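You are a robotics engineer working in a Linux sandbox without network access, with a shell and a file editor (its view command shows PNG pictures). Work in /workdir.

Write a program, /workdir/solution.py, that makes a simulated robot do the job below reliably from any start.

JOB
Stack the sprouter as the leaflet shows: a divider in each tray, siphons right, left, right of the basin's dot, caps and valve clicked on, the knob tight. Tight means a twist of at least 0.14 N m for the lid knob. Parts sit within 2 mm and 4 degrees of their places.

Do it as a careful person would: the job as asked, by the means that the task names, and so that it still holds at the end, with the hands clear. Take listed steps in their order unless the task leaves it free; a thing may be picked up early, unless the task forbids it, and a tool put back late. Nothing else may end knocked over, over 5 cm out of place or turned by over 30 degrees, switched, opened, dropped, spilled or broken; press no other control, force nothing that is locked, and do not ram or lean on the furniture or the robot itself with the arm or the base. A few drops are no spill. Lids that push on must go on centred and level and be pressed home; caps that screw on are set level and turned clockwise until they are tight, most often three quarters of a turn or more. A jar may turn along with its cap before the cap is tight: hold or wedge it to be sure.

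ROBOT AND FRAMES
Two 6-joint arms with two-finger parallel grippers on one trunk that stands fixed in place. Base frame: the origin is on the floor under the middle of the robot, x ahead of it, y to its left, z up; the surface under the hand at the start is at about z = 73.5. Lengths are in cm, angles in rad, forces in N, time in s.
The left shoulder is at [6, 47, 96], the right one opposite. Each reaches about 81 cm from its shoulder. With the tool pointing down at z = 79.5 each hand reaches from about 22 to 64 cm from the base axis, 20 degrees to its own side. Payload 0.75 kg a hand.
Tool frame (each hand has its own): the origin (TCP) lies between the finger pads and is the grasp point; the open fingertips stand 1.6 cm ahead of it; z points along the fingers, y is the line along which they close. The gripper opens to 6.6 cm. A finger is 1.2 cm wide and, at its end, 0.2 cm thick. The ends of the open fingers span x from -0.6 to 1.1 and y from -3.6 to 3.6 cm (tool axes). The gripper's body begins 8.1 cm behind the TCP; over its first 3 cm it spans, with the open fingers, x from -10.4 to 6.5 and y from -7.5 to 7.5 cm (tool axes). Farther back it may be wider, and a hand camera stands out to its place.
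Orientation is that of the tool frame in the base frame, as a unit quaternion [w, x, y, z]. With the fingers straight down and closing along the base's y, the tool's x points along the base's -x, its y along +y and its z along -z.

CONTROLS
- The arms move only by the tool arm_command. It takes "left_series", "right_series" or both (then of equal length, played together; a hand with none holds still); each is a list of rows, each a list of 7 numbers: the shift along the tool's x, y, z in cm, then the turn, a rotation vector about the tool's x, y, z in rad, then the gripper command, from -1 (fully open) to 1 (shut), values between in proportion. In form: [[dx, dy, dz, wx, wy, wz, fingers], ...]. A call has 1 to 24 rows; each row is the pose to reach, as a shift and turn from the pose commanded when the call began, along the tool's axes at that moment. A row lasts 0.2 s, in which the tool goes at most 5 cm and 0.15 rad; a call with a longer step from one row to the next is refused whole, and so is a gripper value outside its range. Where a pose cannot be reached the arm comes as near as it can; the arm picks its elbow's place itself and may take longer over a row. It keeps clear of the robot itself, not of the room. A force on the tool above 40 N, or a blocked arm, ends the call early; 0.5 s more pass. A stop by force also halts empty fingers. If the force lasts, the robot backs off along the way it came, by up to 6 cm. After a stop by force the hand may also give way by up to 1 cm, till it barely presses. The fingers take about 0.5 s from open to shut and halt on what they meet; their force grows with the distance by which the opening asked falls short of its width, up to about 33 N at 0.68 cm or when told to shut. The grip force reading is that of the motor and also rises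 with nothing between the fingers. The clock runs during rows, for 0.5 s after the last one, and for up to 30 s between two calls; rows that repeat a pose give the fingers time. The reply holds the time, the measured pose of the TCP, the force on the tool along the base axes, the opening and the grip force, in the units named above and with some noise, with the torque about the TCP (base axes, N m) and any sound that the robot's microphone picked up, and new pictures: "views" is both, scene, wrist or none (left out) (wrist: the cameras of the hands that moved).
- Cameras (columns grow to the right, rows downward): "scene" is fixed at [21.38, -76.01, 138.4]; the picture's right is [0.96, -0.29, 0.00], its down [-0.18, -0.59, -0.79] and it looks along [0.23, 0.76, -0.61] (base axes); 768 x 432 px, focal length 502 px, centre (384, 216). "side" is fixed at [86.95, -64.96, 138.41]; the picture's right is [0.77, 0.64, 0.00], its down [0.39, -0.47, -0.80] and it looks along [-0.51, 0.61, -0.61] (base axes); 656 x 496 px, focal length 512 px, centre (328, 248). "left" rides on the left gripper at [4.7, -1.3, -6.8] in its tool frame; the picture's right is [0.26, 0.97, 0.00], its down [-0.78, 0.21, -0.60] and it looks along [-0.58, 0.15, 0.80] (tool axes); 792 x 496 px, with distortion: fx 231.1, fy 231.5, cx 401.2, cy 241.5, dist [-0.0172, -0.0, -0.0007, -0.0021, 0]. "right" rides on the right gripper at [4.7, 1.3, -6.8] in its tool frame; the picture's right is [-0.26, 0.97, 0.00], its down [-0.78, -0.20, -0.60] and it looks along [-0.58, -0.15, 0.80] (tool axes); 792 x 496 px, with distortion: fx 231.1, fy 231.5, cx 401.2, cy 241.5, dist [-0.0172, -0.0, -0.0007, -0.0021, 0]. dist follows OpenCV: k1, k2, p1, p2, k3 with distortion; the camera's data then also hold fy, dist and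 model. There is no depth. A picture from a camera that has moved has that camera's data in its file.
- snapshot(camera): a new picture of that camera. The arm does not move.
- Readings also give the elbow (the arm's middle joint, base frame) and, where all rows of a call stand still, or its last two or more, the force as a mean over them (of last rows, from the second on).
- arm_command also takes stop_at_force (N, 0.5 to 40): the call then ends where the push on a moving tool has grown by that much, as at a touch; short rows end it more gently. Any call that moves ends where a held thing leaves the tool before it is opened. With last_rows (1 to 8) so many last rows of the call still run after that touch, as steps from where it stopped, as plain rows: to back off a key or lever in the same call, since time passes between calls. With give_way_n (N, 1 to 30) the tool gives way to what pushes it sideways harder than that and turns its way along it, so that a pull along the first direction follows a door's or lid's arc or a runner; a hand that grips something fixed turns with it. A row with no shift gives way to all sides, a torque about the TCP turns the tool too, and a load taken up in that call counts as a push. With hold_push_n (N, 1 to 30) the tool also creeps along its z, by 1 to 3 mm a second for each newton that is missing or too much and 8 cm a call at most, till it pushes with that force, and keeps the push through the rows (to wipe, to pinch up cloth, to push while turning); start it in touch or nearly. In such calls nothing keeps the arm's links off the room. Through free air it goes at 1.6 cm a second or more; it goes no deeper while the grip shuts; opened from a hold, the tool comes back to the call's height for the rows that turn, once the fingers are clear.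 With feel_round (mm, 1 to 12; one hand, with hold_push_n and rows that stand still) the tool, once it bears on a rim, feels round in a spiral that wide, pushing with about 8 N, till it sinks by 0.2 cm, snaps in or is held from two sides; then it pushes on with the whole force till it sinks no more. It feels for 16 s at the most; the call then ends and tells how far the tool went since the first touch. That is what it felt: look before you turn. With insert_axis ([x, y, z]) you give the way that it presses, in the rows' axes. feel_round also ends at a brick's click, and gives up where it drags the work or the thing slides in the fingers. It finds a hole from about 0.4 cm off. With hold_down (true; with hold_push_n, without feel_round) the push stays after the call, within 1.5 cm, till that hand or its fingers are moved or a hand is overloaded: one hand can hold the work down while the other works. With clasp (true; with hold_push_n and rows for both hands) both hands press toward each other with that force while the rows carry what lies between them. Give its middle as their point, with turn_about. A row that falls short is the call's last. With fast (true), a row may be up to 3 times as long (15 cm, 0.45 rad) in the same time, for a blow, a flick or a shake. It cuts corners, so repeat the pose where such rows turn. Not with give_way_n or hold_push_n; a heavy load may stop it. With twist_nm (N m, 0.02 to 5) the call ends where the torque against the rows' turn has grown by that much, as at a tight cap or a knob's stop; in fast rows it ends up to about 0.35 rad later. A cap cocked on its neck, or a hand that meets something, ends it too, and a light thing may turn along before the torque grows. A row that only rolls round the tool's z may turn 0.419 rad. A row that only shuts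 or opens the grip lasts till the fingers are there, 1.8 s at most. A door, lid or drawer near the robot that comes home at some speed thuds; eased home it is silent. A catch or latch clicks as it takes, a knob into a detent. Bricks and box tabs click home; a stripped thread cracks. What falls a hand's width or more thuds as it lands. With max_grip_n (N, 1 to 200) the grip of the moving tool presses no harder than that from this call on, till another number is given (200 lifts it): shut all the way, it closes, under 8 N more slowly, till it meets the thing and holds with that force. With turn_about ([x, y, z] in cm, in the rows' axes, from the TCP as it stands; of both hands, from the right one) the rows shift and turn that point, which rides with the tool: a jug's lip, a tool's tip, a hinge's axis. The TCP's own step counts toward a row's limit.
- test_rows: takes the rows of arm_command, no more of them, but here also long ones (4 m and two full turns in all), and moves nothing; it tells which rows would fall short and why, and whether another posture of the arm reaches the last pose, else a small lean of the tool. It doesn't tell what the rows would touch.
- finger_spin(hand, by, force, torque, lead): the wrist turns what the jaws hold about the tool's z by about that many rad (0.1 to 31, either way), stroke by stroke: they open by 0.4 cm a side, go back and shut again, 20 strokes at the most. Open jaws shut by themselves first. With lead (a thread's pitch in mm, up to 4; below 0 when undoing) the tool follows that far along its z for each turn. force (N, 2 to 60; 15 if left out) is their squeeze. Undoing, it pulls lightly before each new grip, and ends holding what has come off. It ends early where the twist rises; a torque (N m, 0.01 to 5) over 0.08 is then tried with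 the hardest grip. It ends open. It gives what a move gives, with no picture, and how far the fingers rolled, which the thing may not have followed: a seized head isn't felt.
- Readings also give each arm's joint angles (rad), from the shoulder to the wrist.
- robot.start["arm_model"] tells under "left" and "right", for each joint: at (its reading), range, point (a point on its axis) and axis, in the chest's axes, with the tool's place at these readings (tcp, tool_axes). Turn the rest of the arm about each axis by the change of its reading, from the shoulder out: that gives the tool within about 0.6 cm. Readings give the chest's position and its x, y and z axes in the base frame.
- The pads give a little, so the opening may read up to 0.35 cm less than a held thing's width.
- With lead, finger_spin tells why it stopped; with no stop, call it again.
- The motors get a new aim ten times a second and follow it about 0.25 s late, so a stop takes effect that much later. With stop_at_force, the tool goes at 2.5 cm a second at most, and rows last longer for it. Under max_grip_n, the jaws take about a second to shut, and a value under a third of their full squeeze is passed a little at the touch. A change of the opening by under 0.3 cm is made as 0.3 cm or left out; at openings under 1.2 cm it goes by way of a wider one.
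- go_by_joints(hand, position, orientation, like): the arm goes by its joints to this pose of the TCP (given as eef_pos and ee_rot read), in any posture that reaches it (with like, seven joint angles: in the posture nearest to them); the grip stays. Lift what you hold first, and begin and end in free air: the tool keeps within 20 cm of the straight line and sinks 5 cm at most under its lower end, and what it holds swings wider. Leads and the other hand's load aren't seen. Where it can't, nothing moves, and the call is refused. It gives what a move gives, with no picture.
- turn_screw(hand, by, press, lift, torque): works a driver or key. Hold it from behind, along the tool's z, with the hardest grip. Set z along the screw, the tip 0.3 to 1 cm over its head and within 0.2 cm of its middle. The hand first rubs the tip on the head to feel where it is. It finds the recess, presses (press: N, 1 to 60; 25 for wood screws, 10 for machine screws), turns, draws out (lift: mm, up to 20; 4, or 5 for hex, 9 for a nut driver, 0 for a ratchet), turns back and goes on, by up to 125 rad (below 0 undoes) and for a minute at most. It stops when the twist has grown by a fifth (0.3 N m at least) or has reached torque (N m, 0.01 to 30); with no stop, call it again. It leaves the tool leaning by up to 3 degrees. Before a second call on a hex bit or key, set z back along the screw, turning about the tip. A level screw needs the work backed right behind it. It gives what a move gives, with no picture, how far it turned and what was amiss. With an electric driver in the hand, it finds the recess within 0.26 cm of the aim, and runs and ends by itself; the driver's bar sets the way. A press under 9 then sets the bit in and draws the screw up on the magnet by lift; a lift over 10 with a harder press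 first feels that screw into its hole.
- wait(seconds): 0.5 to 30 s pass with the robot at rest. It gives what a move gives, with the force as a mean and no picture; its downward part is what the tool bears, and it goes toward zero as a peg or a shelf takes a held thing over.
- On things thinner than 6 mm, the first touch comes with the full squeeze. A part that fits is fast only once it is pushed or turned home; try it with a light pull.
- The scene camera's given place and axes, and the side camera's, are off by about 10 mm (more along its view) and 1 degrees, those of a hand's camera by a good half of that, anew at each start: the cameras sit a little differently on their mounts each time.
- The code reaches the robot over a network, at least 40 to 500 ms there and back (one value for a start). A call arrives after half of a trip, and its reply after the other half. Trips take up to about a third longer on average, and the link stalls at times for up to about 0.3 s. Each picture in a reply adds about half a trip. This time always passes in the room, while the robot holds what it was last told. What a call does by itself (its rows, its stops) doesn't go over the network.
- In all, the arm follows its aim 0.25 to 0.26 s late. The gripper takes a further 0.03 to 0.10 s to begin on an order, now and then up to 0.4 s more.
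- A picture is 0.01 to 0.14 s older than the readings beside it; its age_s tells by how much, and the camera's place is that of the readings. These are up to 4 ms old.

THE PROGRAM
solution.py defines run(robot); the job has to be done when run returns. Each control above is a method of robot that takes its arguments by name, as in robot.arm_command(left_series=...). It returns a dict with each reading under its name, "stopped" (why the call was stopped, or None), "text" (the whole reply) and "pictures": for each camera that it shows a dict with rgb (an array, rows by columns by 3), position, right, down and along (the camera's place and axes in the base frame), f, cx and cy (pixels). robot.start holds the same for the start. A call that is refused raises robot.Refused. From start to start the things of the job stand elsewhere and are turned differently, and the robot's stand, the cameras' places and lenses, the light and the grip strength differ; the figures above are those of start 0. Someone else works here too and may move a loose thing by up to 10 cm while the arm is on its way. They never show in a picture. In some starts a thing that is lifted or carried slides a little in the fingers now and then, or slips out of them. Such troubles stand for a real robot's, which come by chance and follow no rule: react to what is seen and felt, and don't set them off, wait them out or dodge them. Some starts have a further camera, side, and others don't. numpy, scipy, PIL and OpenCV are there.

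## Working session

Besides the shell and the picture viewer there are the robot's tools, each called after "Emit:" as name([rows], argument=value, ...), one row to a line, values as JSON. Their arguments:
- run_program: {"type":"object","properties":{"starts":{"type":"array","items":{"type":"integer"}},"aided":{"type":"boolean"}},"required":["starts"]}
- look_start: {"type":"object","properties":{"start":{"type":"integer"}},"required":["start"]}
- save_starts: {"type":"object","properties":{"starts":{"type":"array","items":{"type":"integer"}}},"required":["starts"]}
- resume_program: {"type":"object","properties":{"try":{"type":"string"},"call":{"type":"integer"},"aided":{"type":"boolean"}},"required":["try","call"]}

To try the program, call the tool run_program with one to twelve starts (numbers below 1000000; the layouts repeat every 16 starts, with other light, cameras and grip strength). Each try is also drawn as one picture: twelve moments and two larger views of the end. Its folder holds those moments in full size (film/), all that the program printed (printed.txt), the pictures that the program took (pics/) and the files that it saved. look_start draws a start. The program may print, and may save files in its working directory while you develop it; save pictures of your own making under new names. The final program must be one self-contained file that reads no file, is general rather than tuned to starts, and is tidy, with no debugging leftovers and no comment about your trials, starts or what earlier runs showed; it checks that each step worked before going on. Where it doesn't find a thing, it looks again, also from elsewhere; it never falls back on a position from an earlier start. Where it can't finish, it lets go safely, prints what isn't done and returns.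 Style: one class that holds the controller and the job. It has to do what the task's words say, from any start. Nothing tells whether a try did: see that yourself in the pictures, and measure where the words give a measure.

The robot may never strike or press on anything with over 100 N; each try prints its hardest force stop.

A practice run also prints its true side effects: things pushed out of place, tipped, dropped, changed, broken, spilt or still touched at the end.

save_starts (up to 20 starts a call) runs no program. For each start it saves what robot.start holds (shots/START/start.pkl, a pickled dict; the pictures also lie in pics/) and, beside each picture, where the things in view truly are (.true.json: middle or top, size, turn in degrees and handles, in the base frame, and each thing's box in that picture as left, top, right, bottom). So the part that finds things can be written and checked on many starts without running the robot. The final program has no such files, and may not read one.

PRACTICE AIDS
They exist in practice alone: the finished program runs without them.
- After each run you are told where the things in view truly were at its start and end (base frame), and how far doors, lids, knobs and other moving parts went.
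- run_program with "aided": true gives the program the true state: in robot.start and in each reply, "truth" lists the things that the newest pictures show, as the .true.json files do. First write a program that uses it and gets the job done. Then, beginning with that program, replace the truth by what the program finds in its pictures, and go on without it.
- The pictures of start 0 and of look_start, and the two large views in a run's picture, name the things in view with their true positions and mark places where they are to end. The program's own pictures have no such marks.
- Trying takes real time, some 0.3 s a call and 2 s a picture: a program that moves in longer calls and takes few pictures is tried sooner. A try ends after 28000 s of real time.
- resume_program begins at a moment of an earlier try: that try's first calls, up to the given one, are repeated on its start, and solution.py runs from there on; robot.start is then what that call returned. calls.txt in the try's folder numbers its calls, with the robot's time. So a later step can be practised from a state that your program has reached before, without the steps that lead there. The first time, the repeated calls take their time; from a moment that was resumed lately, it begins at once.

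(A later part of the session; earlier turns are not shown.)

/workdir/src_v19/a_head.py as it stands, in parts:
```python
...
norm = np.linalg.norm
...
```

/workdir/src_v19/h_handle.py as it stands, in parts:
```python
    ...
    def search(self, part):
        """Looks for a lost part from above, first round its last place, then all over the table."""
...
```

Emit:
run_program(starts=[1,2,3,4,5,6,7,8], aided=true)

```text
start 1: the program ran to its end; ended at 1299 s after 565 calls; force stops 0; side effects: none; picture: runs/020_start1/film.png
truly, at the start (base frame, cm): sprouter basin middle [49.1, 14.9, 75.5], turned -78.0 degrees; seed tray middle [40.3, 35.4, 76.3], turned -86.0 degrees; tray divider middle [50.6, -20.5, 75.6], turned -92.0 degrees; seed tray middle [38.4, 51.4, 76.3], turned 87.0 degrees; tray divider middle [50.5, -24.0, 75.6], turned -92.0 degrees; seed tray middle [55.2, 36.5, 76.3], turned -86.0 degrees; tray divider middle [50.4, -27.5, 75.6], turned -92.0 degrees; water tank middle [56.2, 58.8, 76.6], turned 123.0 degrees; sprouter lid middle [49.7, -9.7, 76.1], turned -72.0 degrees; siphon cap middle [40.0, -6.7, 75.5], turned -92.0 degrees; siphon cap middle [39.8, -11.7, 75.5], turned -92.0 degrees; siphon cap middle [39.7, -16.7, 75.5], turned -92.0 degrees; drip valve middle [32.1, -11.7, 75.5], turned 146.0 degrees; lid knob middle [34.2, -17.0, 75.9], turned -3.0 degrees; sprouter parts board middle [44.2, -16.9, 74.4], turned -92.0 degrees; sprouter parts board middle [47.2, 43.2, 74.0], turned -86.0 degrees
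truly, at the end (base frame, cm): sprouter basin middle [34.0, 5.2, 75.5], turned -88.0 degrees; seed tray middle [33.9, 5.2, 78.8], turned -88.0 degrees; tray divider middle [34.0, 5.2, 78.7], turned -89.0 degrees; seed tray middle [34.0, 5.3, 85.0], turned -89.0 degrees; tray divider middle [34.0, 5.3, 81.8], turned -89.0 degrees; seed tray middle [34.0, 5.3, 81.9], turned 91.0 degrees; tray divider middle [34.0, 5.3, 84.9], turned 91.0 degrees; water tank middle [34.0, 5.3, 88.6], turned 1.0 degrees; sprouter lid middle [34.0, 5.3, 92.0], turned -90.0 degrees; siphon cap middle [34.0, 2.4, 78.6], turned -91.0 degrees; siphon cap middle [33.9, 8.1, 81.7], turned 179.0 degrees; siphon cap middle [34.0, 2.5, 84.8], turned 179.0 degrees; drip valve middle [34.0, 5.3, 88.3], turned -138.0 degrees; lid knob middle [34.0, 5.3, 94.1], turned -123.0 degrees; sprouter parts board middle [47.2, 43.2, 74.0], turned -86.0 degrees; sprouter parts board middle [44.2, -16.9, 74.4], turned -92.0 degrees
Mishap: the tray is not where it was
Mishap: the divider has moved
Mishap: the divider has moved
Mishap: the divider has moved
Mishap: the divider has moved
Mishap: the divider has moved
Mishap: the divider has moved
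Mishap: the divider has moved
Mishap: the divider has moved
Mishap: the divider has moved
Mishap: the divider has moved
Mishap: the divider has moved
Mishap: the divider has moved
Mishap: the divider has moved
Mishap: the divider has moved

start 2: the program ran to its end; ended at 1091 s after 502 calls; force stops 0; side effects: none; picture: runs/020_start2/film.png
truly, at the start (base frame, cm): sprouter basin middle [51.8, -0.3, 75.5], turned -100.0 degrees; seed tray middle [42.7, 23.2, 76.3], turned -87.0 degrees; tray divider middle [56.1, -36.4, 75.6], turned -91.0 degrees; seed tray middle [38.4, 45.7, 76.1], turned 48.0 degrees; tray divider middle [56.0, -39.9, 75.6], turned -91.0 degrees; seed tray middle [57.6, 24.1, 76.3], turned -87.0 degrees; tray divider middle [56.0, -43.4, 75.6], turned -91.0 degrees; water tank middle [56.8, 38.7, 76.8], turned -87.0 degrees; sprouter lid middle [56.1, -16.0, 75.8], turned 179.0 degrees; siphon cap middle [45.2, -22.8, 75.5], turned -91.0 degrees; siphon cap middle [45.2, -27.8, 75.5], turned -91.0 degrees; siphon cap middle [45.1, -32.8, 75.5], turned -91.0 degrees; drip valve middle [31.1, -29.3, 74.5], turned -159.0 degrees; lid knob middle [35.3, -39.8, 75.9], turned 40.0 degrees; sprouter parts board middle [49.6, -32.8, 74.4], turned -91.0 degrees; sprouter parts board middle [49.7, 30.9, 74.0], turned -87.0 degrees
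truly, at the end (base frame, cm): sprouter basin middle [38.3, -4.0, 75.5], turned -92.0 degrees; seed tray middle [38.3, -4.0, 78.8], turned -93.0 degrees; tray divider middle [38.4, -4.0, 78.7], turned 87.0 degrees; seed tray middle [38.3, -4.0, 85.0], turned -94.0 degrees; tray divider middle [38.4, -4.0, 81.8], turned -93.0 degrees; seed tray middle [38.3, -4.0, 81.9], turned 87.0 degrees; tray divider middle [38.4, -4.0, 84.9], turned 86.0 degrees; water tank middle [38.3, -4.0, 88.6], turned 176.0 degrees; sprouter lid middle [38.3, -4.0, 92.0], turned 175.0 degrees; siphon cap middle [38.2, -6.8, 78.6], turned -91.0 degrees; siphon cap middle [38.5, -1.2, 81.7], turned 87.0 degrees; siphon cap middle [38.1, -6.8, 84.8], turned -65.0 degrees; drip valve middle [38.3, -4.0, 88.3], turned 150.0 degrees; lid knob middle [38.3, -4.0, 94.1], turned -145.0 degrees; sprouter parts board middle [49.6, -32.8, 74.4], turned -91.0 degrees; sprouter parts board middle [49.7, 30.9, 74.0], turned -87.0 degrees

start 3: the program ran to its end; ended at 1218 s after 546 calls; force stops 0; side effects: none; picture: runs/020_start3/film.png
truly, at the start (base frame, cm): sprouter basin middle [48.7, -5.6, 75.5], turned -106.0 degrees; seed tray middle [41.6, 18.9, 76.3], turned -81.0 degrees; tray divider middle [53.4, -36.9, 75.6], turned -85.0 degrees; seed tray middle [38.8, 34.7, 76.3], turned 93.0 degrees; tray divider middle [53.7, -40.4, 75.6], turned -85.0 degrees; seed tray middle [56.4, 21.3, 76.3], turned -81.0 degrees; tray divider middle [54.0, -43.9, 75.6], turned -85.0 degrees; water tank middle [54.6, 43.5, 76.6], turned -113.0 degrees; sprouter lid middle [57.9, -28.3, 76.1], turned -83.0 degrees; siphon cap middle [41.2, -24.4, 75.5], turned -85.0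 degrees; siphon cap middle [41.7, -29.4, 75.5], turned -85.0 degrees; siphon cap middle [39.5, -33.9, 75.3], turned -139.0 degrees; drip valve middle [31.2, -29.8, 75.5], turned -154.0 degrees; lid knob middle [35.9, -42.5, 75.9], turned -66.0 degrees; sprouter parts board middle [46.6, -34.0, 74.4], turned -85.0 degrees; sprouter parts board middle [47.8, 27.3, 74.0], turned -81.0 degrees
truly, at the end (base frame, cm): sprouter basin middle [34.3, -1.8, 75.5], turned -93.0 degrees; seed tray middle [34.3, -1.8, 78.8], turned -94.0 degrees; tray divider middle [34.2, -1.8, 78.7], turned 86.0 degrees; seed tray middle [34.3, -1.8, 85.0], turned -95.0 degrees; tray divider middle [34.3, -1.8, 81.8], turned -94.0 degrees; seed tray middle [34.3, -1.8, 81.9], turned 86.0 degrees; tray divider middle [34.3, -1.8, 84.9], turned 85.0 degrees; water tank middle [34.3, -1.8, 88.6], turned 85.0 degrees; sprouter lid middle [34.3, -1.8, 92.0], turned -6.0 degrees; siphon cap middle [34.1, -4.6, 78.6], turned -89.0 degrees; siphon cap middle [34.5, 1.0, 81.7], turned 89.0 degrees; siphon cap middle [34.0, -4.6, 84.8], turned 86.0 degrees; drip valve middle [34.3, -1.8, 88.3], turned 127.0 degrees; lid knob middle [34.3, -1.8, 94.1], turned 139.0 degrees; sprouter parts board middle [46.6, -34.0, 74.4], turned -85.0 degrees; sprouter parts board middle [47.8, 27.3, 74.0], turned -81.0 degrees
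Mishap: the basin did not get to its spot

start 4: the program ran to its end; ended at 1149 s after 503 calls; force stops 0; side effects: none; picture: runs/020_start4/film.png
truly, at the start (base frame, cm): sprouter basin middle [46.1, 2.2, 75.5], turned -79.0 degrees; seed tray middle [40.3, 25.3, 76.3], turned -86.0 degrees; tray divider middle [52.0, -30.5, 75.6], turned -94.0 degrees; seed tray middle [34.9, 47.2, 76.1], turned 5.0 degrees; tray divider middle [51.8, -33.9, 75.6], turned -94.0 degrees; seed tray middle [55.2, 26.3, 76.3], turned -86.0 degrees; tray divider middle [51.5, -37.4, 75.6], turned -94.0 degrees; water tank middle [55.3, 44.5, 76.8], turned 30.0 degrees; sprouter lid middle [50.4, -21.3, 76.1], turned -178.0 degrees; siphon cap middle [42.1, -16.2, 75.5], turned -94.0 degrees; siphon cap middle [41.7, -21.2, 75.5], turned -94.0 degrees; siphon cap middle [41.3, -26.1, 75.5], turned -94.0 degrees; drip valve middle [37.7, -13.2, 75.5], turned -173.0 degrees; lid knob middle [37.0, -25.6, 75.9], turned 166.0 degrees; sprouter parts board middle [45.8, -26.5, 74.4], turned -94.0 degrees; sprouter parts board middle [47.3, 33.1, 74.0], turned -86.0 degrees
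truly, at the end (base frame, cm): sprouter basin middle [34.5, 1.0, 75.5], turned -88.0 degrees; seed tray middle [34.5, 1.0, 78.8], turned -89.0 degrees; tray divider middle [34.5, 1.0, 78.7], turned -89.0 degrees; seed tray middle [34.4, 1.1, 85.0], turned -89.0 degrees; tray divider middle [34.5, 1.0, 81.8], turned -89.0 degrees; seed tray middle [34.5, 1.0, 81.9], turned 91.0 degrees; tray divider middle [34.4, 1.1, 84.9], turned 91.0 degrees; water tank middle [34.4, 1.1, 88.6], turned -179.0 degrees; sprouter lid middle [34.4, 1.1, 92.0], turned -90.0 degrees; siphon cap middle [34.6, -1.8, 78.6], turned 26.0 degrees; siphon cap middle [34.4, 3.8, 81.7], turned 27.0 degrees; siphon cap middle [34.5, -1.7, 84.8], turned 58.0 degrees; drip valve middle [34.4, 1.1, 88.3], turned 116.0 degrees; lid knob middle [34.4, 1.1, 94.1], turned -44.0 degrees; sprouter parts board middle [47.3, 33.1, 74.0], turned -86.0 degrees; sprouter parts board middle [45.8, -26.5, 74.4], turned -94.0 degrees

start 5: the program ran to its end; ended at 1263 s after 564 calls; force stops 0; side effects: none; picture: runs/020_start5/film.png
truly, at the start (base frame, cm): sprouter basin middle [47.7, -7.5, 75.5], turned -89.0 degrees; seed tray middle [36.9, 19.9, 76.3], turned -94.0 degrees; tray divider middle [52.6, -40.0, 75.6], turned -87.0 degrees; seed tray middle [36.5, 42.9, 76.1], turned -17.0 degrees; tray divider middle [52.8, -43.5, 75.6], turned -87.0 degrees; seed tray middle [51.9, 18.8, 76.3], turned -94.0 degrees; tray divider middle [53.0, -47.0, 75.6], turned -87.0 degrees; water tank middle [56.8, 38.6, 76.8], turned -77.0 degrees; sprouter lid middle [51.9, -23.4, 76.1], turned -148.0 degrees; siphon cap middle [37.0, -26.2, 75.3], turned -145.0 degrees;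 siphon cap middle [40.1, -30.9, 75.3], turned 11.0 degrees; siphon cap middle [41.5, -37.0, 75.5], turned -87.0 degrees; drip valve middle [35.1, -29.8, 75.9], turned -87.0 degrees; lid knob middle [34.0, -43.8, 75.9], turned 47.0 degrees; sprouter parts board middle [46.0, -36.8, 74.4], turned -87.0 degrees; sprouter parts board middle [45.0, 26.6, 74.0], turned -94.0 degrees
truly, at the end (base frame, cm): sprouter basin middle [34.1, -0.2, 75.5], turned -93.0 degrees; seed tray middle [34.2, -0.2, 78.8], turned -93.0 degrees; tray divider middle [34.2, -0.2, 78.7], turned -93.0 degrees; seed tray middle [34.2, -0.1, 85.0], turned -94.0 degrees; tray divider middle [34.3, -0.1, 81.8], turned -93.0 degrees; seed tray middle [34.2, -0.1, 81.9], turned 87.0 degrees; tray divider middle [34.3, -0.1, 84.9], turned -94.0 degrees; water tank middle [34.2, -0.2, 88.6], turned 176.0 degrees; sprouter lid middle [34.2, -0.2, 92.0], turned 176.0 degrees; siphon cap middle [34.0, -2.9, 84.8], turned 61.0 degrees; siphon cap middle [34.0, -3.0, 78.6], turned -177.0 degrees; siphon cap middle [34.4, 2.7, 81.7], turned -124.0 degrees; drip valve middle [34.2, -0.2, 88.3], turned -121.0 degrees; lid knob middle [34.2, -0.2, 94.1], turned -107.0 degrees; sprouter parts board middle [46.0, -36.8, 74.4], turned -87.0 degrees; sprouter parts board middle [45.0, 26.6, 74.0], turned -94.0 degrees
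Mishap: the tray is not where it was

start 6: the program ran to its end; ended at 938 s after 384 calls; force stops 0; side effects: none; picture: runs/020_start6/film.png
truly, at the start (base frame, cm): sprouter basin middle [50.7, -0.7, 75.5], turned -105.0 degrees; seed tray middle [42.2, 22.6, 76.3], turned -91.0 degrees; tray divider middle [58.0, -38.2, 75.6], turned -90.0 degrees; seed tray middle [41.7, 39.9, 76.3], turned -55.0 degrees; tray divider middle [58.0, -41.7, 75.6], turned -90.0 degrees; seed tray middle [57.2, 22.4, 76.3], turned -91.0 degrees; tray divider middle [58.0, -45.2, 75.6], turned -90.0 degrees; water tank middle [61.9, 43.6, 76.7], turned 90.0 degrees; sprouter lid middle [59.7, -22.7, 76.1], turned -137.0 degrees; siphon cap middle [47.0, -24.7, 75.5], turned -90.0 degrees; siphon cap middle [44.0, -28.5, 75.3], turned 99.0 degrees; siphon cap middle [47.0, -34.7, 75.5], turned -90.0 degrees; drip valve middle [34.4, -31.5, 74.5], turned 173.0 degrees; lid knob middle [41.5, -33.9, 75.9], turned 83.0 degrees; sprouter parts board middle [51.5, -34.7, 74.4], turned -90.0 degrees; sprouter parts board middle [49.8, 29.8, 74.0], turned -91.0 degrees
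truly, at the end (base frame, cm): sprouter basin middle [39.1, 4.5, 75.5], turned -91.0 degrees; seed tray middle [39.0, 4.5, 78.8], turned -91.0 degrees; tray divider middle [39.1, 4.5, 78.7], turned 89.0 degrees; seed tray middle [41.7, 39.9, 76.3], turned -55.0 degrees; tray divider middle [58.0, -41.7, 75.6], turned -90.0 degrees; seed tray middle [41.4, -26.0, 76.3], turned -59.0 degrees; tray divider middle [58.0, -45.2, 75.6], turned -90.0 degrees; water tank middle [61.9, 43.6, 76.7], turned 90.0 degrees; sprouter lid middle [59.7, -22.7, 76.1], turned -137.0 degrees; siphon cap middle [39.0, 1.7, 78.6], turned 147.0 degrees; siphon cap middle [41.5, -30.3, 75.9], turned -37.0 degrees; siphon cap middle [47.0, -34.7, 75.5], turned -90.0 degrees; drip valve middle [42.3, -43.1, 75.9], turned -107.0 degrees; lid knob middle [41.8, -34.4, 75.9], turned 86.0 degrees; sprouter parts board middle [51.5, -34.7, 74.4], turned -90.0 degrees; sprouter parts board middle [49.8, 29.8, 74.0], turned -91.0 degrees
Mishap: the tray is not where it was
Mishap: the cap is not where it was
Mishap: the cap is not where it was
Mishap: no way to take the cap
Mishap: no way to take the cap
Mishap: no way to take the cap
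Mishap: no way to take the cap
Mishap: no way to take the cap
Mishap: no way to take the cap
Mishap: no way to take the cap
Mishap: no way to take the cap
Mishap: no way to take the cap

start 7: the program ran to its end; ended at 1274 s after 525 calls; force stops 0; side effects: none; picture: runs/020_start7/film.png
truly, at the start (base frame, cm): sprouter basin middle [47.4, -1.1, 75.5], turned -90.0 degrees; seed tray middle [37.7, 24.4, 76.3], turned -94.0 degrees; tray divider middle [52.5, -35.5, 75.6], turned -90.0 degrees; seed tray middle [35.7, 47.3, 76.1], turned 156.0 degrees; tray divider middle [52.5, -39.0, 75.6], turned -90.0 degrees; seed tray middle [52.7, 23.4, 76.3], turned -94.0 degrees; tray divider middle [52.5, -42.5, 75.6], turned -90.0 degrees; water tank middle [56.2, 45.1, 76.7], turned 141.0 degrees; sprouter lid middle [55.5, -17.1, 76.0], turned 135.0 degrees; siphon cap middle [41.5, -22.0, 75.5], turned -90.0 degrees; siphon cap middle [41.5, -27.0, 75.5], turned -90.0 degrees; siphon cap middle [42.0, -35.2, 75.3], turned 13.0 degrees; drip valve middle [32.6, -22.2, 75.5], turned -138.0 degrees; lid knob middle [32.9, -34.2, 75.9], turned -81.0 degrees; sprouter parts board middle [46.0, -32.0, 74.4], turned -90.0 degrees; sprouter parts board middle [45.7, 31.2, 74.0], turned -94.0 degrees
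truly, at the end (base frame, cm): sprouter basin middle [34.3, -0.3, 75.5], turned -94.0 degrees; seed tray middle [34.3, -0.3, 78.8], turned -94.0 degrees; tray divider middle [34.3, -0.3, 78.7], turned 86.0 degrees; seed tray middle [34.3, -0.2, 85.0], turned -95.0 degrees; tray divider middle [34.3, -0.3, 81.8], turned 85.0 degrees; seed tray middle [34.3, -0.3, 81.9], turned 85.0 degrees; tray divider middle [34.3, -0.2, 84.9], turned 85.0 degrees; water tank middle [34.3, -0.2, 88.6], turned 175.0 degrees; sprouter lid middle [34.3, -0.2, 92.0], turned 174.0 degrees; siphon cap middle [34.1, -3.1, 78.6], turned -129.0 degrees; siphon cap middle [34.5, 2.5, 81.7], turned -128.0 degrees; siphon cap middle [34.0, -3.0, 84.8], turned -9.0 degrees; drip valve middle [34.3, -0.2, 88.3], turned -16.0 degrees; lid knob middle [34.3, -0.2, 94.1], turned -141.0 degrees; sprouter parts board middle [45.7, 31.2, 74.0], turned -94.0 degrees; sprouter parts board middle [46.0, -32.0, 74.4], turned -90.0 degrees

start 8: the program ran to its end; ended at 1300 s after 587 calls; force stops 0; side effects: none; picture: runs/020_start8/film.png
truly, at the start (base frame, cm): sprouter basin middle [52.5, 8.9, 75.5], turned -92.0 degrees; seed tray middle [45.1, 31.4, 76.3], turned -77.0 degrees; tray divider middle [55.4, -22.4, 75.6], turned -86.0 degrees; seed tray middle [41.8, 45.6, 76.3], turned -77.0 degrees; tray divider middle [55.6, -25.8, 75.6], turned -86.0 degrees; seed tray middle [59.7, 34.9, 76.3], turned -77.0 degrees; tray divider middle [55.8, -29.3, 75.6], turned -86.0 degrees; water tank middle [58.4, 54.6, 76.8], turned 153.0 degrees; sprouter lid middle [59.4, -7.0, 76.1], turned 110.0 degrees; siphon cap middle [43.8, -6.8, 75.3], turned 5.0 degrees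; siphon cap middle [43.8, -14.6, 75.5], turned -86.0 degrees; siphon cap middle [44.1, -19.6, 75.5], turned -86.0 degrees; drip valve middle [33.4, -15.8, 75.5], turned -151.0 degrees; lid knob middle [38.6, -19.4, 75.9], turned -112.0 degrees; sprouter parts board middle [50.8, 40.3, 74.0], turned -77.0 degrees; sprouter parts board middle [48.6, -19.3, 74.4], turned -86.0 degrees
truly, at the end (base frame, cm): sprouter basin middle [38.0, 3.6, 75.5], turned -89.0 degrees; seed tray middle [38.0, 3.6, 78.8], turned -90.0 degrees; tray divider middle [38.1, 3.6, 78.7], turned -90.0 degrees; seed tray middle [38.0, 3.7, 85.0], turned -90.0 degrees; tray divider middle [38.0, 3.7, 81.8], turned -90.0 degrees; seed tray middle [38.0, 3.6, 81.9], turned 90.0 degrees; tray divider middle [38.0, 3.7, 84.9], turned -91.0 degrees; water tank middle [38.0, 3.7, 88.6], turned 89.0 degrees; sprouter lid middle [38.0, 3.7, 92.0], turned 179.0 degrees; siphon cap middle [38.0, 0.9, 84.8], turned -118.0 degrees; siphon cap middle [38.1, 0.8, 78.6], turned 64.0 degrees; siphon cap middle [38.1, 6.4, 81.7], turned 154.0 degrees; drip valve middle [38.0, 3.7, 88.3], turned -109.0 degrees; lid knob middle [38.0, 3.7, 94.1], turned 37.0 degrees; sprouter parts board middle [50.8, 40.3, 74.0], turned -77.0 degrees; sprouter parts board middle [48.6, -19.3, 74.4], turned -86.0 degrees
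```

```bash
cd /workdir
awk '$1>=195' runs/020_start6/dbg.txt | cut -c1-190 | head -120
```

```text
195   hold w 0.18 0.86 seen 0.4: 0 0 1.1 0 0 0
198   fit tray/2 0.86 seen 1.8: -0.1 -1.1 0 0 0 0
198   hold w 0.18 0.87 seen 0.4: 0.1 0 0 0 -0.2 0
200   hold w 0.18 0.87 seen 0.4: 0 0 0 0 -0.3 0
200   fit tray/2 0.79 seen 1.3: -0.1 -0.3 0.2 -0.1 0 0
200   est-true [ 0.9 -0.2 -0.2] base [39.1, 4.5, 78.8] -91.0 0
200   hover 2.9 2.8 38.8 1.3 -0.7 0.2
205   in False -0.1 -0.6 19.3 -0.5 0.6 0.2 F [0.6, -0.1, 4.7]
208   fit tray/2 0.81 seen 1.8: 0.2 -0.2 -0.2 0 0 0.1
208   hold w 0.18 0.90 seen 0.4: 0 0 0 0 0.1 0
210   hold w 0.18 0.86 seen 0.4: -0.1 0 0 0 0 0
210   fit tray/2 0.79 seen 1.4: -0.1 0.1 0 0 0 0
210   est-true [ 0.1 -0.8 -0.7] base [39.1, 4.5, 78.8] -91.0 0
210   hover 1.1 3.2 40.3 1.4 -0.8 0.1
216   in True 0.2 0.2 -0.7 -0.9 0.2 -0.1 F [-5.6, -9.0, 10.4]
221   fit divider/2 0.67 seen 2.0: 0.7 0.3 -1.6 0 0 -0.1
221   fit tray/2 0.78 seen 1.6: -0.6 -0.1 0 0 0 -0.1
221   SEAT divider [0.4 1.3] -1.6 [ 0.   0.  -0.1] 180.0 0
225   fit tray/2 0.63 seen 2.0: -0.2 0 0 -0.4 -0.5 -0.1
225   orient tray True [ 1.54  0.05  0.01 -0.07] turned 0
225 GRAB tray left [58.1 21.5 76.5] lean 12 to [39.8  4.  82. ]
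227   fit tray/1 0.79 seen 0.8: 0.7 0.2 -1.1 0 0 0
229   miss 0.3 -0.2 0.3 -0.4 0.3 0.3
231   hold w 0.22 0.80 seen 0.5: -0.3 0 1.6 0 -0.1 0
234   fit tray/2 0.60 seen 2.0: 0.3 -1 -0.1 0 0 -0.2
234   hold w 0.22 0.64 seen 0.5: 0 0 0.3 0 0 0
236   hold w 0.22 0.77 seen 0.5: 0 0 0 0 0 0
236   est-true [ 0.7  0.2 -0.3] base [39.1, 4.5, 78.8] -91.0 0
236   hover 4.7 -3.8 23.7 -1.6 -1.5 0.5
238   in True -1.2 1.2 -0.6 0.3 0.4 0 F [-6.4, 6.5, 10.4]
243   fit tray/2 0.68 seen 1.7: -1.2 0.8 0.1 0 0 0
243   SEAT tray [0.8 1.2] 0.2 [0.  0.1 3.1] 180.0 0
248   fit cap/2 0.69 seen 2.0: -0.1 -0.3 -1.2 0
248   orient cap True [ 0.25 -0.03] turned 0
248 GRAB cap right [ 42.4 -29.2  75.6] lean 24 to [40.   6.7 82.1]
251   fit cap/1 0.81 seen 1.0: 0.3 0.6 0.2 0
252   miss 0.1 0.3 -0.1 0.2 -0.3 0
254   hold w 1.47 0.57 seen 1.0: 0.5 0 -0.6 0 -0.9 0
257   fit tray/2 0.72 seen 1.9: -1.2 1.8 0.3 0 0 0.1
257   hold w 1.47 0.41 seen 0.7: 0.2 0 0.3 0 -1.7 0
259   hold w 1.47 0.41 seen 0.7: 0.4 0 -0.7 0 -2.7 0
259   fit tray/2 0.74 seen 1.4: 0 0.4 -0.3 0 0 0
259   est-true [ 0.3 -1.1  1. ] base [39.0, 4.6, 81.9] 89.0 0
259   hover 2.4 0.9 22.5 3.3 -2.2 0
264   in False 1.4 0.6 8.8 2.5 -1.4 -0.1 F [-5.0, -9.0, 11.2]
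267   fit tray/2 0.77 seen 2.0: 0.1 -0.2 0.1 0 0 0
267   hold w 1.47 0.42 seen 0.7: 0.3 0 -0.3 0 1.3 0
269   hold w 1.47 0.42 seen 0.6: 0.3 0 -0.7 0 -0.2 0
269   fit tray/2 0.72 seen 1.5: -0.1 0.1 0 0 0 0.1
269   est-true [-0.4 -1.7  1.1] base [39.0, 4.6, 81.9] 89.0 0
269   hover 1.7 3.3 26.6 1.6 -1 0.1
270   in False 0.8 1.6 9.1 0.4 -0.2 0.1 F [-0.3, -0.1, 11.1]
273   fit tray/2 0.78 seen 2.0: 0.2 -0.3 0.1 0 0 -0.1
273   hold w 1.47 0.40 seen 0.6: -0.3 0 0.6 0 2.8 0
275   hold w 1.47 0.36 seen 0.6: 0.3 0 -0.5 0 -0.5 0
275   fit tray/2 0.60 seen 1.5: 0.3 0.2 0 0 0 0.2
275   est-true [-0.8 -1.1  0.7] base [39.0, 4.6, 81.9] 89.0 0
275   hover 1.3 -0.1 27.2 1.5 -1.2 -0.4
278   in False -0.3 1.3 8.4 1 -0.6 0 F [-5.9, -8.8, 11.6]
281   fit tray/2 0.76 seen 1.8: -0.1 0.1 -0.3 0 0 -0.2
281   hold w 1.45 0.37 seen 0.5: 0 0 -0.1 0 3.5 0
283   hold w 1.45 0.33 seen 0.5: -0.1 0 0 0 1.3 0
283   fit tray/2 0.72 seen 1.3: 0 0 0.1 0 0 0.1
283   est-true [-0.6 -0.7  0.7] base [39.0, 4.6, 81.9] 89.0 0
283   hover -0.5 -0.7 20.2 -0.4 0.3 0.2
288   in False 2.1 2.1 8.3 0.3 -0.3 0.4 F [-1.8, -3.5, 12.0]
291   fit tray/2 0.74 seen 1.9: 0.2 0.1 -0.2 0 0 -0.2
291   hold w 1.45 0.42 seen 0.5: -0.3 0 1.2 0 4.4 0
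293   hold w 1.45 0.30 seen 0.6: -0.2 0 0.9 0 0.6 0
293   fit tray/2 0.66 seen 1.4: -0.2 0.1 0.1 0 0 0.1
293   est-true [-0.3 -0.5 -0.5] base [39.0, 4.6, 81.9] 89.0 0
293   hover 5.8 3.5 24 0.9 -0.9 0.2
298   in False 2.5 -0.4 4.3 -0.6 1.6 -0.5 F [-3.0, -6.8, 7.3]
301   fit tray/2 0.10 seen 2.0: -0.9 -3.2 -0.6 2.4 3.3 -4.8
301 MISHAP Mishap('the tray is not where it was')
303   hold w 1.45 0.48 seen 1.0: -0.3 0 0.3 0 7.8 0
314   fit tray/3 0.28 seen 3.0: -1.1 -1.5 -4.5 -2.6 3.7 -0.2
314 SEARCH tray True [39.8  3.9 79. ] [0. 0. 1.] [([39.0, 4.5, 78.8], 0), ([41.7, 39.9, 76.3], 0), ([41.3, -26.0, 76.3], 0)]
319   fit cap/2 0.12 seen 2.0: -1.6 -3.6 -2 0
319 MISHAP Mishap('the cap is not where it was')
322   fit cap/3 0.33 seen 3.0: -4 -7.9 1.6 14.4
322   orient cap False [0.25 0.25] turned 0
322 SEARCH cap True [ 42.1 -30.   76. ] [0.55 0.84 0.01] [([39.0, 1.7, 78.6], 0), ([41.8, -29.5, 75.9], 90), ([47.0, -34.7, 75.5], 0)]
325   fit cap/2 0.47 seen 1.5: 0.6 0.9 -0.9 0.5
325   orient cap True [ 0.24 -0.51] turned 0
327   fit cap/2 0.51 seen 1.5: -0.9 -1 -1.6 0.1
327 GRAB cap right [ 42.1 -30.   75.8] lean 41 to [ 42.4 -29.2  75.7]
329   fit cap/1 0.44 seen 1.0: -0.2 -0.3 0.2 0.3
334   miss -0.3 0.2 1.5 -0.5 -0.3 0.2
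336   hold w 1.47 0.32 seen 1.0: 2.5 0 -1.6 0 3.8 0
338   hold w 1.47 0.60 seen 0.9: -0.8 0 -1.4 0 -4.6 0
347   fit cap/2 0.17 seen 1.9: -6 -15.9 1.7 0
347 MISHAP Mishap('the cap is not where it was')
351   fit cap/3 0.40 seen 3.0: -7.8 -15.6 -0.3 16.1
351   orient cap False [0.25 0.25] turned 0
351 SEARCH cap True [39.5  1.8 78.8] [ 1.   -0.03  0.01] [([39.0, 1.7, 78.6], 0), ([41.5, -30.3, 75.9], 87), ([47.0, -34.7, 75.5], 0)]
355   fit cap/2 0.39 seen 1.5: 3.4 -7.5 -1.3 1.8
355   orient cap True [-0.02  0.13] turned 180
355 MISHAP Mishap('no way to take the cap')
359   fit cap/2 0.30 seen 1.5: -2 0.4 -0.8 1.5
359   orient cap False [0.03 0.09] turned 180
359 MISHAP Mishap('no way to take the cap')
361   fit cap/2 0.43 seen 1.5: 1.9 -0.6 1 0.6
361   orient cap True [-0.03  0.1 ] turned 180
361 MISHAP Mishap('no way to take the cap')
365   fit cap/2 0.38 seen 1.5: -1.7 0.7 -0.7 0.6
365   orient cap True [0.03 0.2 ] turned 180
365 MISHAP Mishap('no way to take the cap')
367   fit cap/2 0.42 seen 1.5: 2 -0.3 0.7 1.2
367   orient cap True [-0.04  0.07] turned 180
367 MISHAP Mishap('no way to take the cap')
373   fit cap/2 0.33 seen 1.5: -1.9 0.3 -0.7 1.8
373   orient cap False [0.04 0.11] turned 180
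373 MISHAP Mishap('no way to take the cap')
375   fit cap/2 0.45 seen 1.5: 1.9 -0.4 0.7 1.1
375   orient cap True [-0.02  0.1 ] turned 180
375 MISHAP Mishap('no way to take the cap')
379   fit cap/2 0.38 seen 1.5: -2.5 0.4 -0.5 1.4
379   orient cap False [0.02 0.09] turned 180
379 MISHAP Mishap('no way to take the cap')
```

View /workdir/runs/020_start6/film.png

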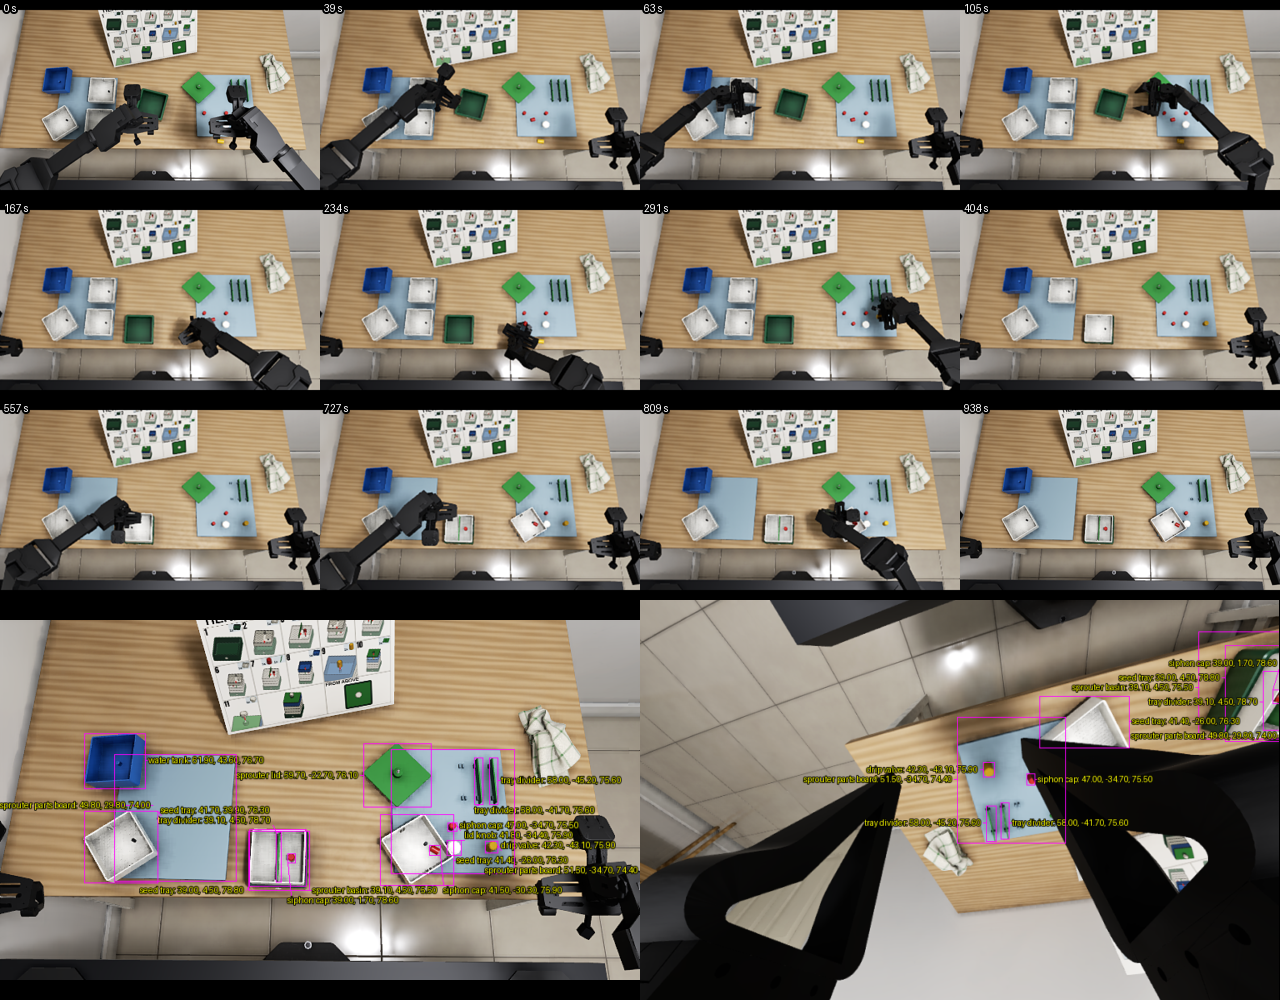

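```bash
cd /workdir; cat > dev/ins.py <<'EOF'
import sys,re,glob,numpy as np
kinds=sys.argv[2].split(',')
for f in sorted(glob.glob(f'runs/{sys.argv[1]}*/dbg.txt')):
    kind=None; out=[]
    for l in open(f):
        w=l.split()
        if len(w)<2: continue
        if w[1]=='GRAB': kind=w[2]; lean=re.search(r'lean (\d+)',l).group(1); hand=w[3][0]; et=None
        elif kind not in kinds: continue
        elif w[1]=='est-true': et=np.array(re.search(r'\[(.*?)\]',l).group(1).split(),float)
        elif w[1]=='hold': sup=w[4]
        elif w[1]=='in':
            v=np.array(w[3:9],float); t=v[:2]-et[:2] if et is not None else v[:2]*np.nan
            out.append(f"\n {w[0]} {kind} {hand}{lean} sup {sup} {w[2][0]} est {v[0]:.1f},{v[1]:.1f} true {t[0]:.1f},{t[1]:.1f} z {v[2]:.1f} tilt {v[3]},{v[4]}")
        elif w[1]=='push' and kind!='knob': out.append(f" p{w[2]}:{w[5]}")
        elif 'snap' in l: out.append(' SNAP')
    print(f.split('/')[1],''.join(out))
EOF
python3 dev/ins.py 020 cap,valve
```

```text
020_start1 
 119 cap r0 sup 0.31 T est -1.1,-1.4 true -0.9,-1.6 z -0.7 tilt 0.1,0.5 p10:-1.2 p16:-0.5 SNAP p22:-0.8
 240 cap r12 sup 0.47 F est 0.0,0.1 true -0.6,-0.8 z 7.0 tilt 0.6,0.2
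 250 cap r12 sup 0.44 T est -0.2,-2.2 true -1.0,-2.5 z -1.8 tilt -0.3,0.6 p10:-0.2 p16:-0.1 SNAP p22:-0.8
 335 cap r0 sup 0.29 T est -0.5,-1.6 true -0.4,-2.2 z -1.4 tilt 0.8,0.4 p10:-0.5 p16:-0.3 SNAP p22:-0.9
 411 valve r12 sup 0.38 T est 0.7,0.3 true 0.5,0.0 z -0.3 tilt -0.2,0.2 p10:-1.3 p16:-0.4 SNAP p22:-4.8
020_start2 
 128 cap r0 sup 0.42 T est -1.4,-1.9 true -1.2,-2.2 z -1.1 tilt 0.6,1.1 p10:-0.4 p16:-1.4 SNAP p22:-1.2
 195 cap r0 sup 0.37 T est -0.8,-2.3 true 0.1,-1.7 z -2.0 tilt -1.1,0.0 p10:-1.1 p16:-0.3 SNAP p22:-1.4
 264 cap r0 sup 0.45 T est -1.8,-1.9 true -1.7,-2.3 z -2.1 tilt -2.7,0.2 p10:-0.2 p16:-0.4 SNAP p22:-1.3
 333 valve r0 sup 0.49 T est 0.4,1.0 true 0.4,1.1 z -0.3 tilt -0.1,0.8 p10:-0.1 p16:-1.1 SNAP p22:-5
020_start3 
 167 cap r0 sup 0.55 T est -1.0,-2.1 true -0.1,-2.5 z -2.2 tilt -0.8,0.6 p10:-0.1 p16:0 SNAP p22:-1.3
 246 cap r0 sup 0.50 T est -0.3,-1.7 true -0.8,-1.7 z -2.3 tilt -0.7,-0.3 p10:0 p16:-0.1 SNAP p22:-0.9
 314 cap r0 sup 0.47 T est -1.6,-1.7 true -0.9,-1.9 z -1.8 tilt -0.6,1.0 p10:-0.1 p16:-0.1 SNAP p22:-1.2
 387 valve r0 sup 0.46 T est 0.4,0.7 true 0.2,0.7 z -0.4 tilt -0.5,-0.2 p10:0 p16:-0.3 SNAP p22:-5.3
020_start4 
 121 cap r0 sup 0.37 T est -1.1,-1.4 true -1.5,-1.8 z -1.5 tilt -1.4,-0.1 p10:-0.1 p16:-0.2 SNAP p22:-1.2
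 194 cap r0 sup 0.40 T est -0.5,-1.9 true -0.9,-3.1 z -0.9 tilt -1.3,-0.2 p10:-0.5 p16:-0.6 SNAP p22:-1
 272 cap r0 sup 0.30 T est -0.9,-1.8 true -0.9,-1.8 z -1.6 tilt -1.8,-0.2 p10:-0.1 p16:-0.1 SNAP p22:-1.2
 342 valve r0 sup 0.46 T est 0.0,-0.2 true 0.0,-1.0 z 0.0 tilt -0.1,-0.1 p10:-0.9 p16:-0.3 SNAP p22:-5
020_start5 
 188 cap r0 sup 0.51 T est -0.8,-1.4 true -0.8,-1.7 z -1.8 tilt -0.7,0.7 p10:-0.1 p16:-0.4 SNAP p22:-0.9
 258 cap r0 sup 0.40 T est -2.0,-1.4 true -2.4,-1.3 z -2.1 tilt -1.2,0.5 p10:-0.3 p16:0 SNAP p22:-1.2
 332 cap r0 sup 0.53 T est -0.5,-1.4 true 0.3,-0.9 z -1.8 tilt -1.5,0.9 p10:-0.3 SNAP p16:-0.9
 407 valve r0 sup 0.41 T est 0.3,0.1 true -0.2,-0.1 z 1.1 tilt 1.0,1.1 p10:-0.8 p16:-0.4 p22:-2 SNAP p28:-4.1
020_start6 
 181 cap r12 sup 0.44 T est 0.0,-1.4 true 0.0,-1.6 z -1.5 tilt -0.3,1.1 p10:-0.1 p16:-0.2 SNAP p22:-0.8
 264 cap r24 sup 0.41 F est 1.4,0.6 true 1.1,1.7 z 8.8 tilt 2.5,-1.4
 270 cap r24 sup 0.42 F est 0.8,1.6 true 1.2,3.3 z 9.1 tilt 0.4,-0.2
 278 cap r24 sup 0.36 F est -0.3,1.3 true 0.5,2.4 z 8.4 tilt 1.0,-0.6
 288 cap r24 sup 0.33 F est 2.1,2.1 true 2.7,2.8 z 8.3 tilt 0.3,-0.3
 298 cap r24 sup 0.30 F est 2.5,-0.4 true 2.8,0.1 z 4.3 tilt -0.6,1.6
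020_start7 
 169 cap r0 sup 0.33 T est -0.8,-0.4 true -0.9,-1.8 z -1.5 tilt -2.5,-0.3 p10:-0.1 p16:-0.1 SNAP p22:-1.1
 234 cap r0 sup 0.35 T est -0.8,-2.0 true -0.3,-1.8 z -3.0 tilt -0.2,0.7 p10:-0.1 p16:-0.2 SNAP p22:-1
 307 cap r0 sup 0.36 T est -0.8,-1.2 true -0.3,-2.2 z -1.9 tilt -1.5,0.1 p10:-0.1 p16:-0.2 SNAP p22:-1
 373 valve r0 sup 0.39 T est -0.2,-0.9 true 0.5,-1.3 z -0.5 tilt 0.9,0.8 p10:-0.1 p16:-0.9 SNAP p22:-4.8
020_start8 
 197 cap r0 sup 0.43 F est -0.1,-0.1 true -1.0,-0.6 z 7.2 tilt -0.1,0.0
 203 cap r0 sup 0.38 T est -0.7,-1.5 true -1.4,-1.0 z 0.6 tilt -0.9,0.4 p10:-1 p16:-1.4 SNAP p22:-1.3
 273 cap r12 sup 0.50 T est -0.3,-1.7 true -1.0,-1.6 z -1.3 tilt -0.2,0.4 p10:-0.1 p16:-0.1 SNAP p22:-1.1
 344 cap r12 sup 0.36 T est -0.2,-0.8 true -0.3,-0.5 z -1.7 tilt -0.8,0.7 p10:0 p16:-0.2 SNAP p22:-0.9
 424 valve r12 sup 0.47 T est 0.1,0.6 true 0.4,0.9 z 2.1 tilt -0.4,0.2 p10:-0.9 p16:-1.6 SNAP p22:-5.4
```

```bash
cd /workdir; grep -n -B4 "MISHAP" runs/020_start1/dbg.txt | cut -d- -f2- | cut -c1-130 | head -50; grep -h -B8 -A6 MISHAP runs/020_start3/dbg.txt | cut -c1-150;  python3 dev/ins.py 020 tray,tank,lid,divider,knob | grep -c " T "; python3 dev/ins.py 020 tray,tank,lid,divider,knob | grep -E " F |start"
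```

```text
76   fit tray/2 0.85 seen 2.0: 0 -0.1 0 0.3 -0.1 0.1
76   orient tray True [ 1.61  0.04 -0.   -0.02] turned 0
76 GRAB tray left [40.5 35.5 76.3] lean 0 to [34.1  5.5 78.9]
78   fit tray/1 0.12 seen 0.8: -1.1 -5.4 1.6 1.4 0.9 -1
19:78 MISHAP Mishap('the tray is not where it was')
-
122   push 22 0.1 0 -0.8 0.2 -0.2 0 F [4.1, 7.3, 16.4]
129   fit divider/2 0.67 seen 2.0: -0.9 0.5 -0.7 3.6 -0.1 0
129 GRAB divider right [ 50.4 -20.5  75.6] lean 12 to [34.1  5.5 78.8]
131   fit divider/1 0.61 seen 1.0: -3.7 0.9 -3.7 0 0 0.1
57:131 MISHAP Mishap('the divider has moved')
133   fit divider/2 0.58 seen 1.9: 4.9 -0.5 4 0 0 0
133 GRAB divider right [ 50.6 -20.5  75.6] lean 12 to [34.1  5.5 78.8]
135   fit divider/1 0.64 seen 1.0: -4.4 0.2 -3.3 0 0 -0.1
61:135 MISHAP Mishap('the divider has moved')
139   fit divider/2 0.55 seen 2.0: 4 -0.1 3.8 0 0 0
139 GRAB divider right [ 50.5 -20.5  75.6] lean 12 to [34.1  5.5 78.8]
141   fit divider/1 0.58 seen 1.0: -4.9 0.5 -4.8 0 0 0
65:141 MISHAP Mishap('the divider has moved')
145   fit divider/2 0.64 seen 2.0: 5.1 -0.8 6.2 0 0 0
145 GRAB divider right [ 50.5 -20.5  75.8] lean 12 to [34.1  5.5 78.8]
147   fit divider/1 0.65 seen 1.0: -3.7 0.4 -4.4 0 0 0
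69:147 MISHAP Mishap('the divider has moved')
149   fit divider/2 0.61 seen 2.0: 2.4 -0.1 1 0 0 -0.1
149 GRAB divider right [ 50.4 -20.5  75.4] lean 12 to [34.1  5.5 78.8]
151   fit divider/1 0.63 seen 1.0: -3.9 0.4 -3.3 0 0 0.1
73:151 MISHAP Mishap('the divider has moved')
155   fit divider/2 0.73 seen 2.0: 5.2 -0.4 4.7 0 0 0
155 GRAB divider right [ 50.5 -20.5  75.6] lean 12 to [34.1  5.5 78.8]
157   fit divider/1 0.65 seen 1.0: -4.7 0.2 -3.3 0 0 0
77:157 MISHAP Mishap('the divider has moved')
159   fit divider/2 0.73 seen 2.0: 4.7 -0.1 3.4 0 0 0
159 GRAB divider right [ 50.5 -20.5  75.6] lean 12 to [34.1  5.5 78.8]
161   fit divider/1 0.61 seen 1.0: -4.9 0.1 -3.8 0 0 0
81:161 MISHAP Mishap('the divider has moved')
163   fit divider/2 0.73 seen 2.0: 5.1 -0.4 3.8 0 0 0.1
163 GRAB divider right [ 50.5 -20.5  75.6] lean 12 to [34.1  5.5 78.8]
165   fit divider/1 0.65 seen 1.0: -4.2 0.4 -2.9 0 0 -0.1
85:165 MISHAP Mishap('the divider has moved')
167   fit divider/2 0.54 seen 2.0: 2.4 0.2 1.3 0 0 -0.1
167 GRAB divider right [ 50.4 -20.4  75.4] lean 12 to [34.1  5.5 78.8]
169   fit divider/1 0.64 seen 1.0: -3.9 0.1 -3.6 0 0 0
89:169 MISHAP Mishap('the divider has moved')
171   fit divider/2 0.72 seen 2.0: 5.9 -0.6 5.5 0 0 0.2
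171 GRAB divider right [ 50.6 -20.5  75.6] lean 12 to [34.1  5.5 78.8]
173   fit divider/1 0.61 seen 1.0: -5.1 0.6 -4.1 0 0 -0.2
93:173 MISHAP Mishap('the divider has moved')
175   fit divider/2 0.67 seen 2.0: 4.6 -0.3 3.4 0 0 0.1
175 GRAB divider right [ 50.5 -20.5  75.5] lean 12 to [34.1  5.5 78.8]
177   fit divider/1 0.62 seen 1.0: -4.8 0.3 -3.4 0 0 0
39 table 73.61575926746745 14 lost [] sightings 21
42   fit basin/2 0.45 seen 1.7: 0.3 -0.5 -1.3 0 0 -0.1
42 GRAB basin right [49.7 -5.7 75.5] lean 0 to [34.4 -1.2 75.6]
44   fit basin/1 0.56 seen 0.7: -0.1 -0.2 0.3 0 0 0.1
48   miss 0.6 0.6 0.9 0 0.1 -0.1
56   fit basin/2 0.57 seen 1.8: 1 0 -0.6 0 0 -0.6
56 MISHAP Mishap('the basin did not get to its spot')
58   fit basin/2 0.52 seen 1.8: 0.1 -0.1 -0.1 0 0 0
58 GRAB basin right [35.5 -1.7 75.5] lean 0 to [34.4 -1.2 75.6]
60   fit basin/1 0.59 seen 0.7: 0.1 -0.2 -0.3 -0.1 0 0
63   miss 0 0.4 1.1 -0.2 -0.1 0.2
70   fit basin/2 0.58 seen 1.8: 0.2 -0.2 -0.7 0 0 -0.4
72   fit cap/2 0.47 seen 1.5: -1.2 -0.6 0.7 5.2
66
020_start1 
020_start2 
020_start3 
020_start4 
020_start5 
020_start6 
 205 divider r12 sup 0.87 F est -0.1,-0.6 true -1.0,-0.4 z 19.3 tilt -0.5,0.6
020_start7 
020_start8 
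```

```bash
cd /workdir; cat > dev/sl.py <<'EOF'
import sys,re,glob,numpy as np
for f in sorted(glob.glob(f'runs/{sys.argv[1]}*/dbg.txt')):
    out=[]; first=False
    for l in open(f):
        w=l.split()
        if len(w)<2: continue
        if w[1]=='GRAB': kind=w[2]; first=True
        elif w[1]=='hold':
            v=np.array(w[7:13],float)
            if np.linalg.norm(v[:3])>(3.2 if first else 2) or abs(v[3:]).max()>5 or float(w[4])<.25: out.append(f" | {w[0]} {kind}{'*'*first} s{w[4]} {v[0]:g},{v[1]:g},{v[2]:g} r{abs(v[3:]).max():g}")
            first=False
    print(f.split('/')[1],''.join(out))
EOF
python3 dev/sl.py 020; for s in 1 2 3 4 5 7 8; do echo "start $s: $(grep -E 'roll 0.02' runs/020_start$s/dbg.txt | awk '{printf "%s ",$NF}') | $(grep -c 'roll 1.6' runs/020_start$s/dbg.txt) $(grep -E 'stopped' runs/020_start$s/dbg.txt | wc -l) $(grep END runs/020_start$s/dbg.txt)"; done; grep -h "  >" runs/020_start*/dbg.txt | cut -d'>' -f2 | cut -c1-90 | sed 's/[0-9.]\+/N/g' | sort | uniq -c
```

```text
020_start1  | 212 tray s0.75 -0.5,0,7.3 r0.6 | 214 tray s0.70 0,0,3.5 r0.1 | 306 tray* s0.77 0,0,12.2 r0.1 | 383 tank s0.65 -0.6,0,3.8 r0.3
020_start2  | 102 tray s0.51 -1,0,6.6 r0.7 | 169 tray s0.50 0.1,0,7 r0.3 | 213 divider s0.69 0.4,0,2.5 r0.1
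020_start3 
020_start4 
020_start5 
020_start6  | 303 cap s0.48 -0.3,0,0.3 r7.8
020_start7 
020_start8 
start 1: 0.13 0.23 0.21 0.19 0.24 0.23 0.28 0.28 0.29 0.27 0.27 0.3 0.28 0.3 0.34  | 16 1 565 END True 1298.8 cpu 29.944981164 []
start 2: 0.11 0.19 0.19 0.21 0.26 0.25 0.26 0.3 0.25 0.29 0.3 0.25 0.27 0.29 0.28 0.29 0.35  | 16 1 502 END True 1090.9 cpu 26.510440714 []
start 3: 0.11 0.18 0.2 0.23 0.21 0.22 0.27 0.28 0.27 0.27 0.26 0.28 0.3 0.25 0.36  | 16 1 546 END True 1217.8 cpu 27.971768023 []
start 4: 0.15 0.16 0.22 0.22 0.25 0.23 0.23 0.26 0.27 0.26 0.25 0.25 0.26 0.25 0.31  | 16 1 503 END True 1149.4 cpu 26.203613638 []
start 5: 0.15 0.21 0.19 0.21 0.23 0.21 0.25 0.22 0.23 0.22 0.26 0.24 0.26 0.27 0.26 0.29 0.31  | 16 1 564 END True 1263.4 cpu 29.743523855 []
start 7: 0.06 0.15 0.17 0.19 0.23 0.25 0.22 0.22 0.26 0.28 0.22 0.31  | 16 1 525 END True 1274.3 cpu 27.449246306 []
start 8: 0.15 0.16 0.17 0.2 0.22 0.24 0.25 0.26 0.26 0.26 0.27 0.24 0.22 0.28 0.29 0.28 0.38  | 16 1 587 END True 1300.1 cpu 29.07741947 []
     29  heard: snap
      4  stopped in row N (left hand): the torque grew by the amount asked
      3  stopped in row N (right hand): the torque grew by the amount asked
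```

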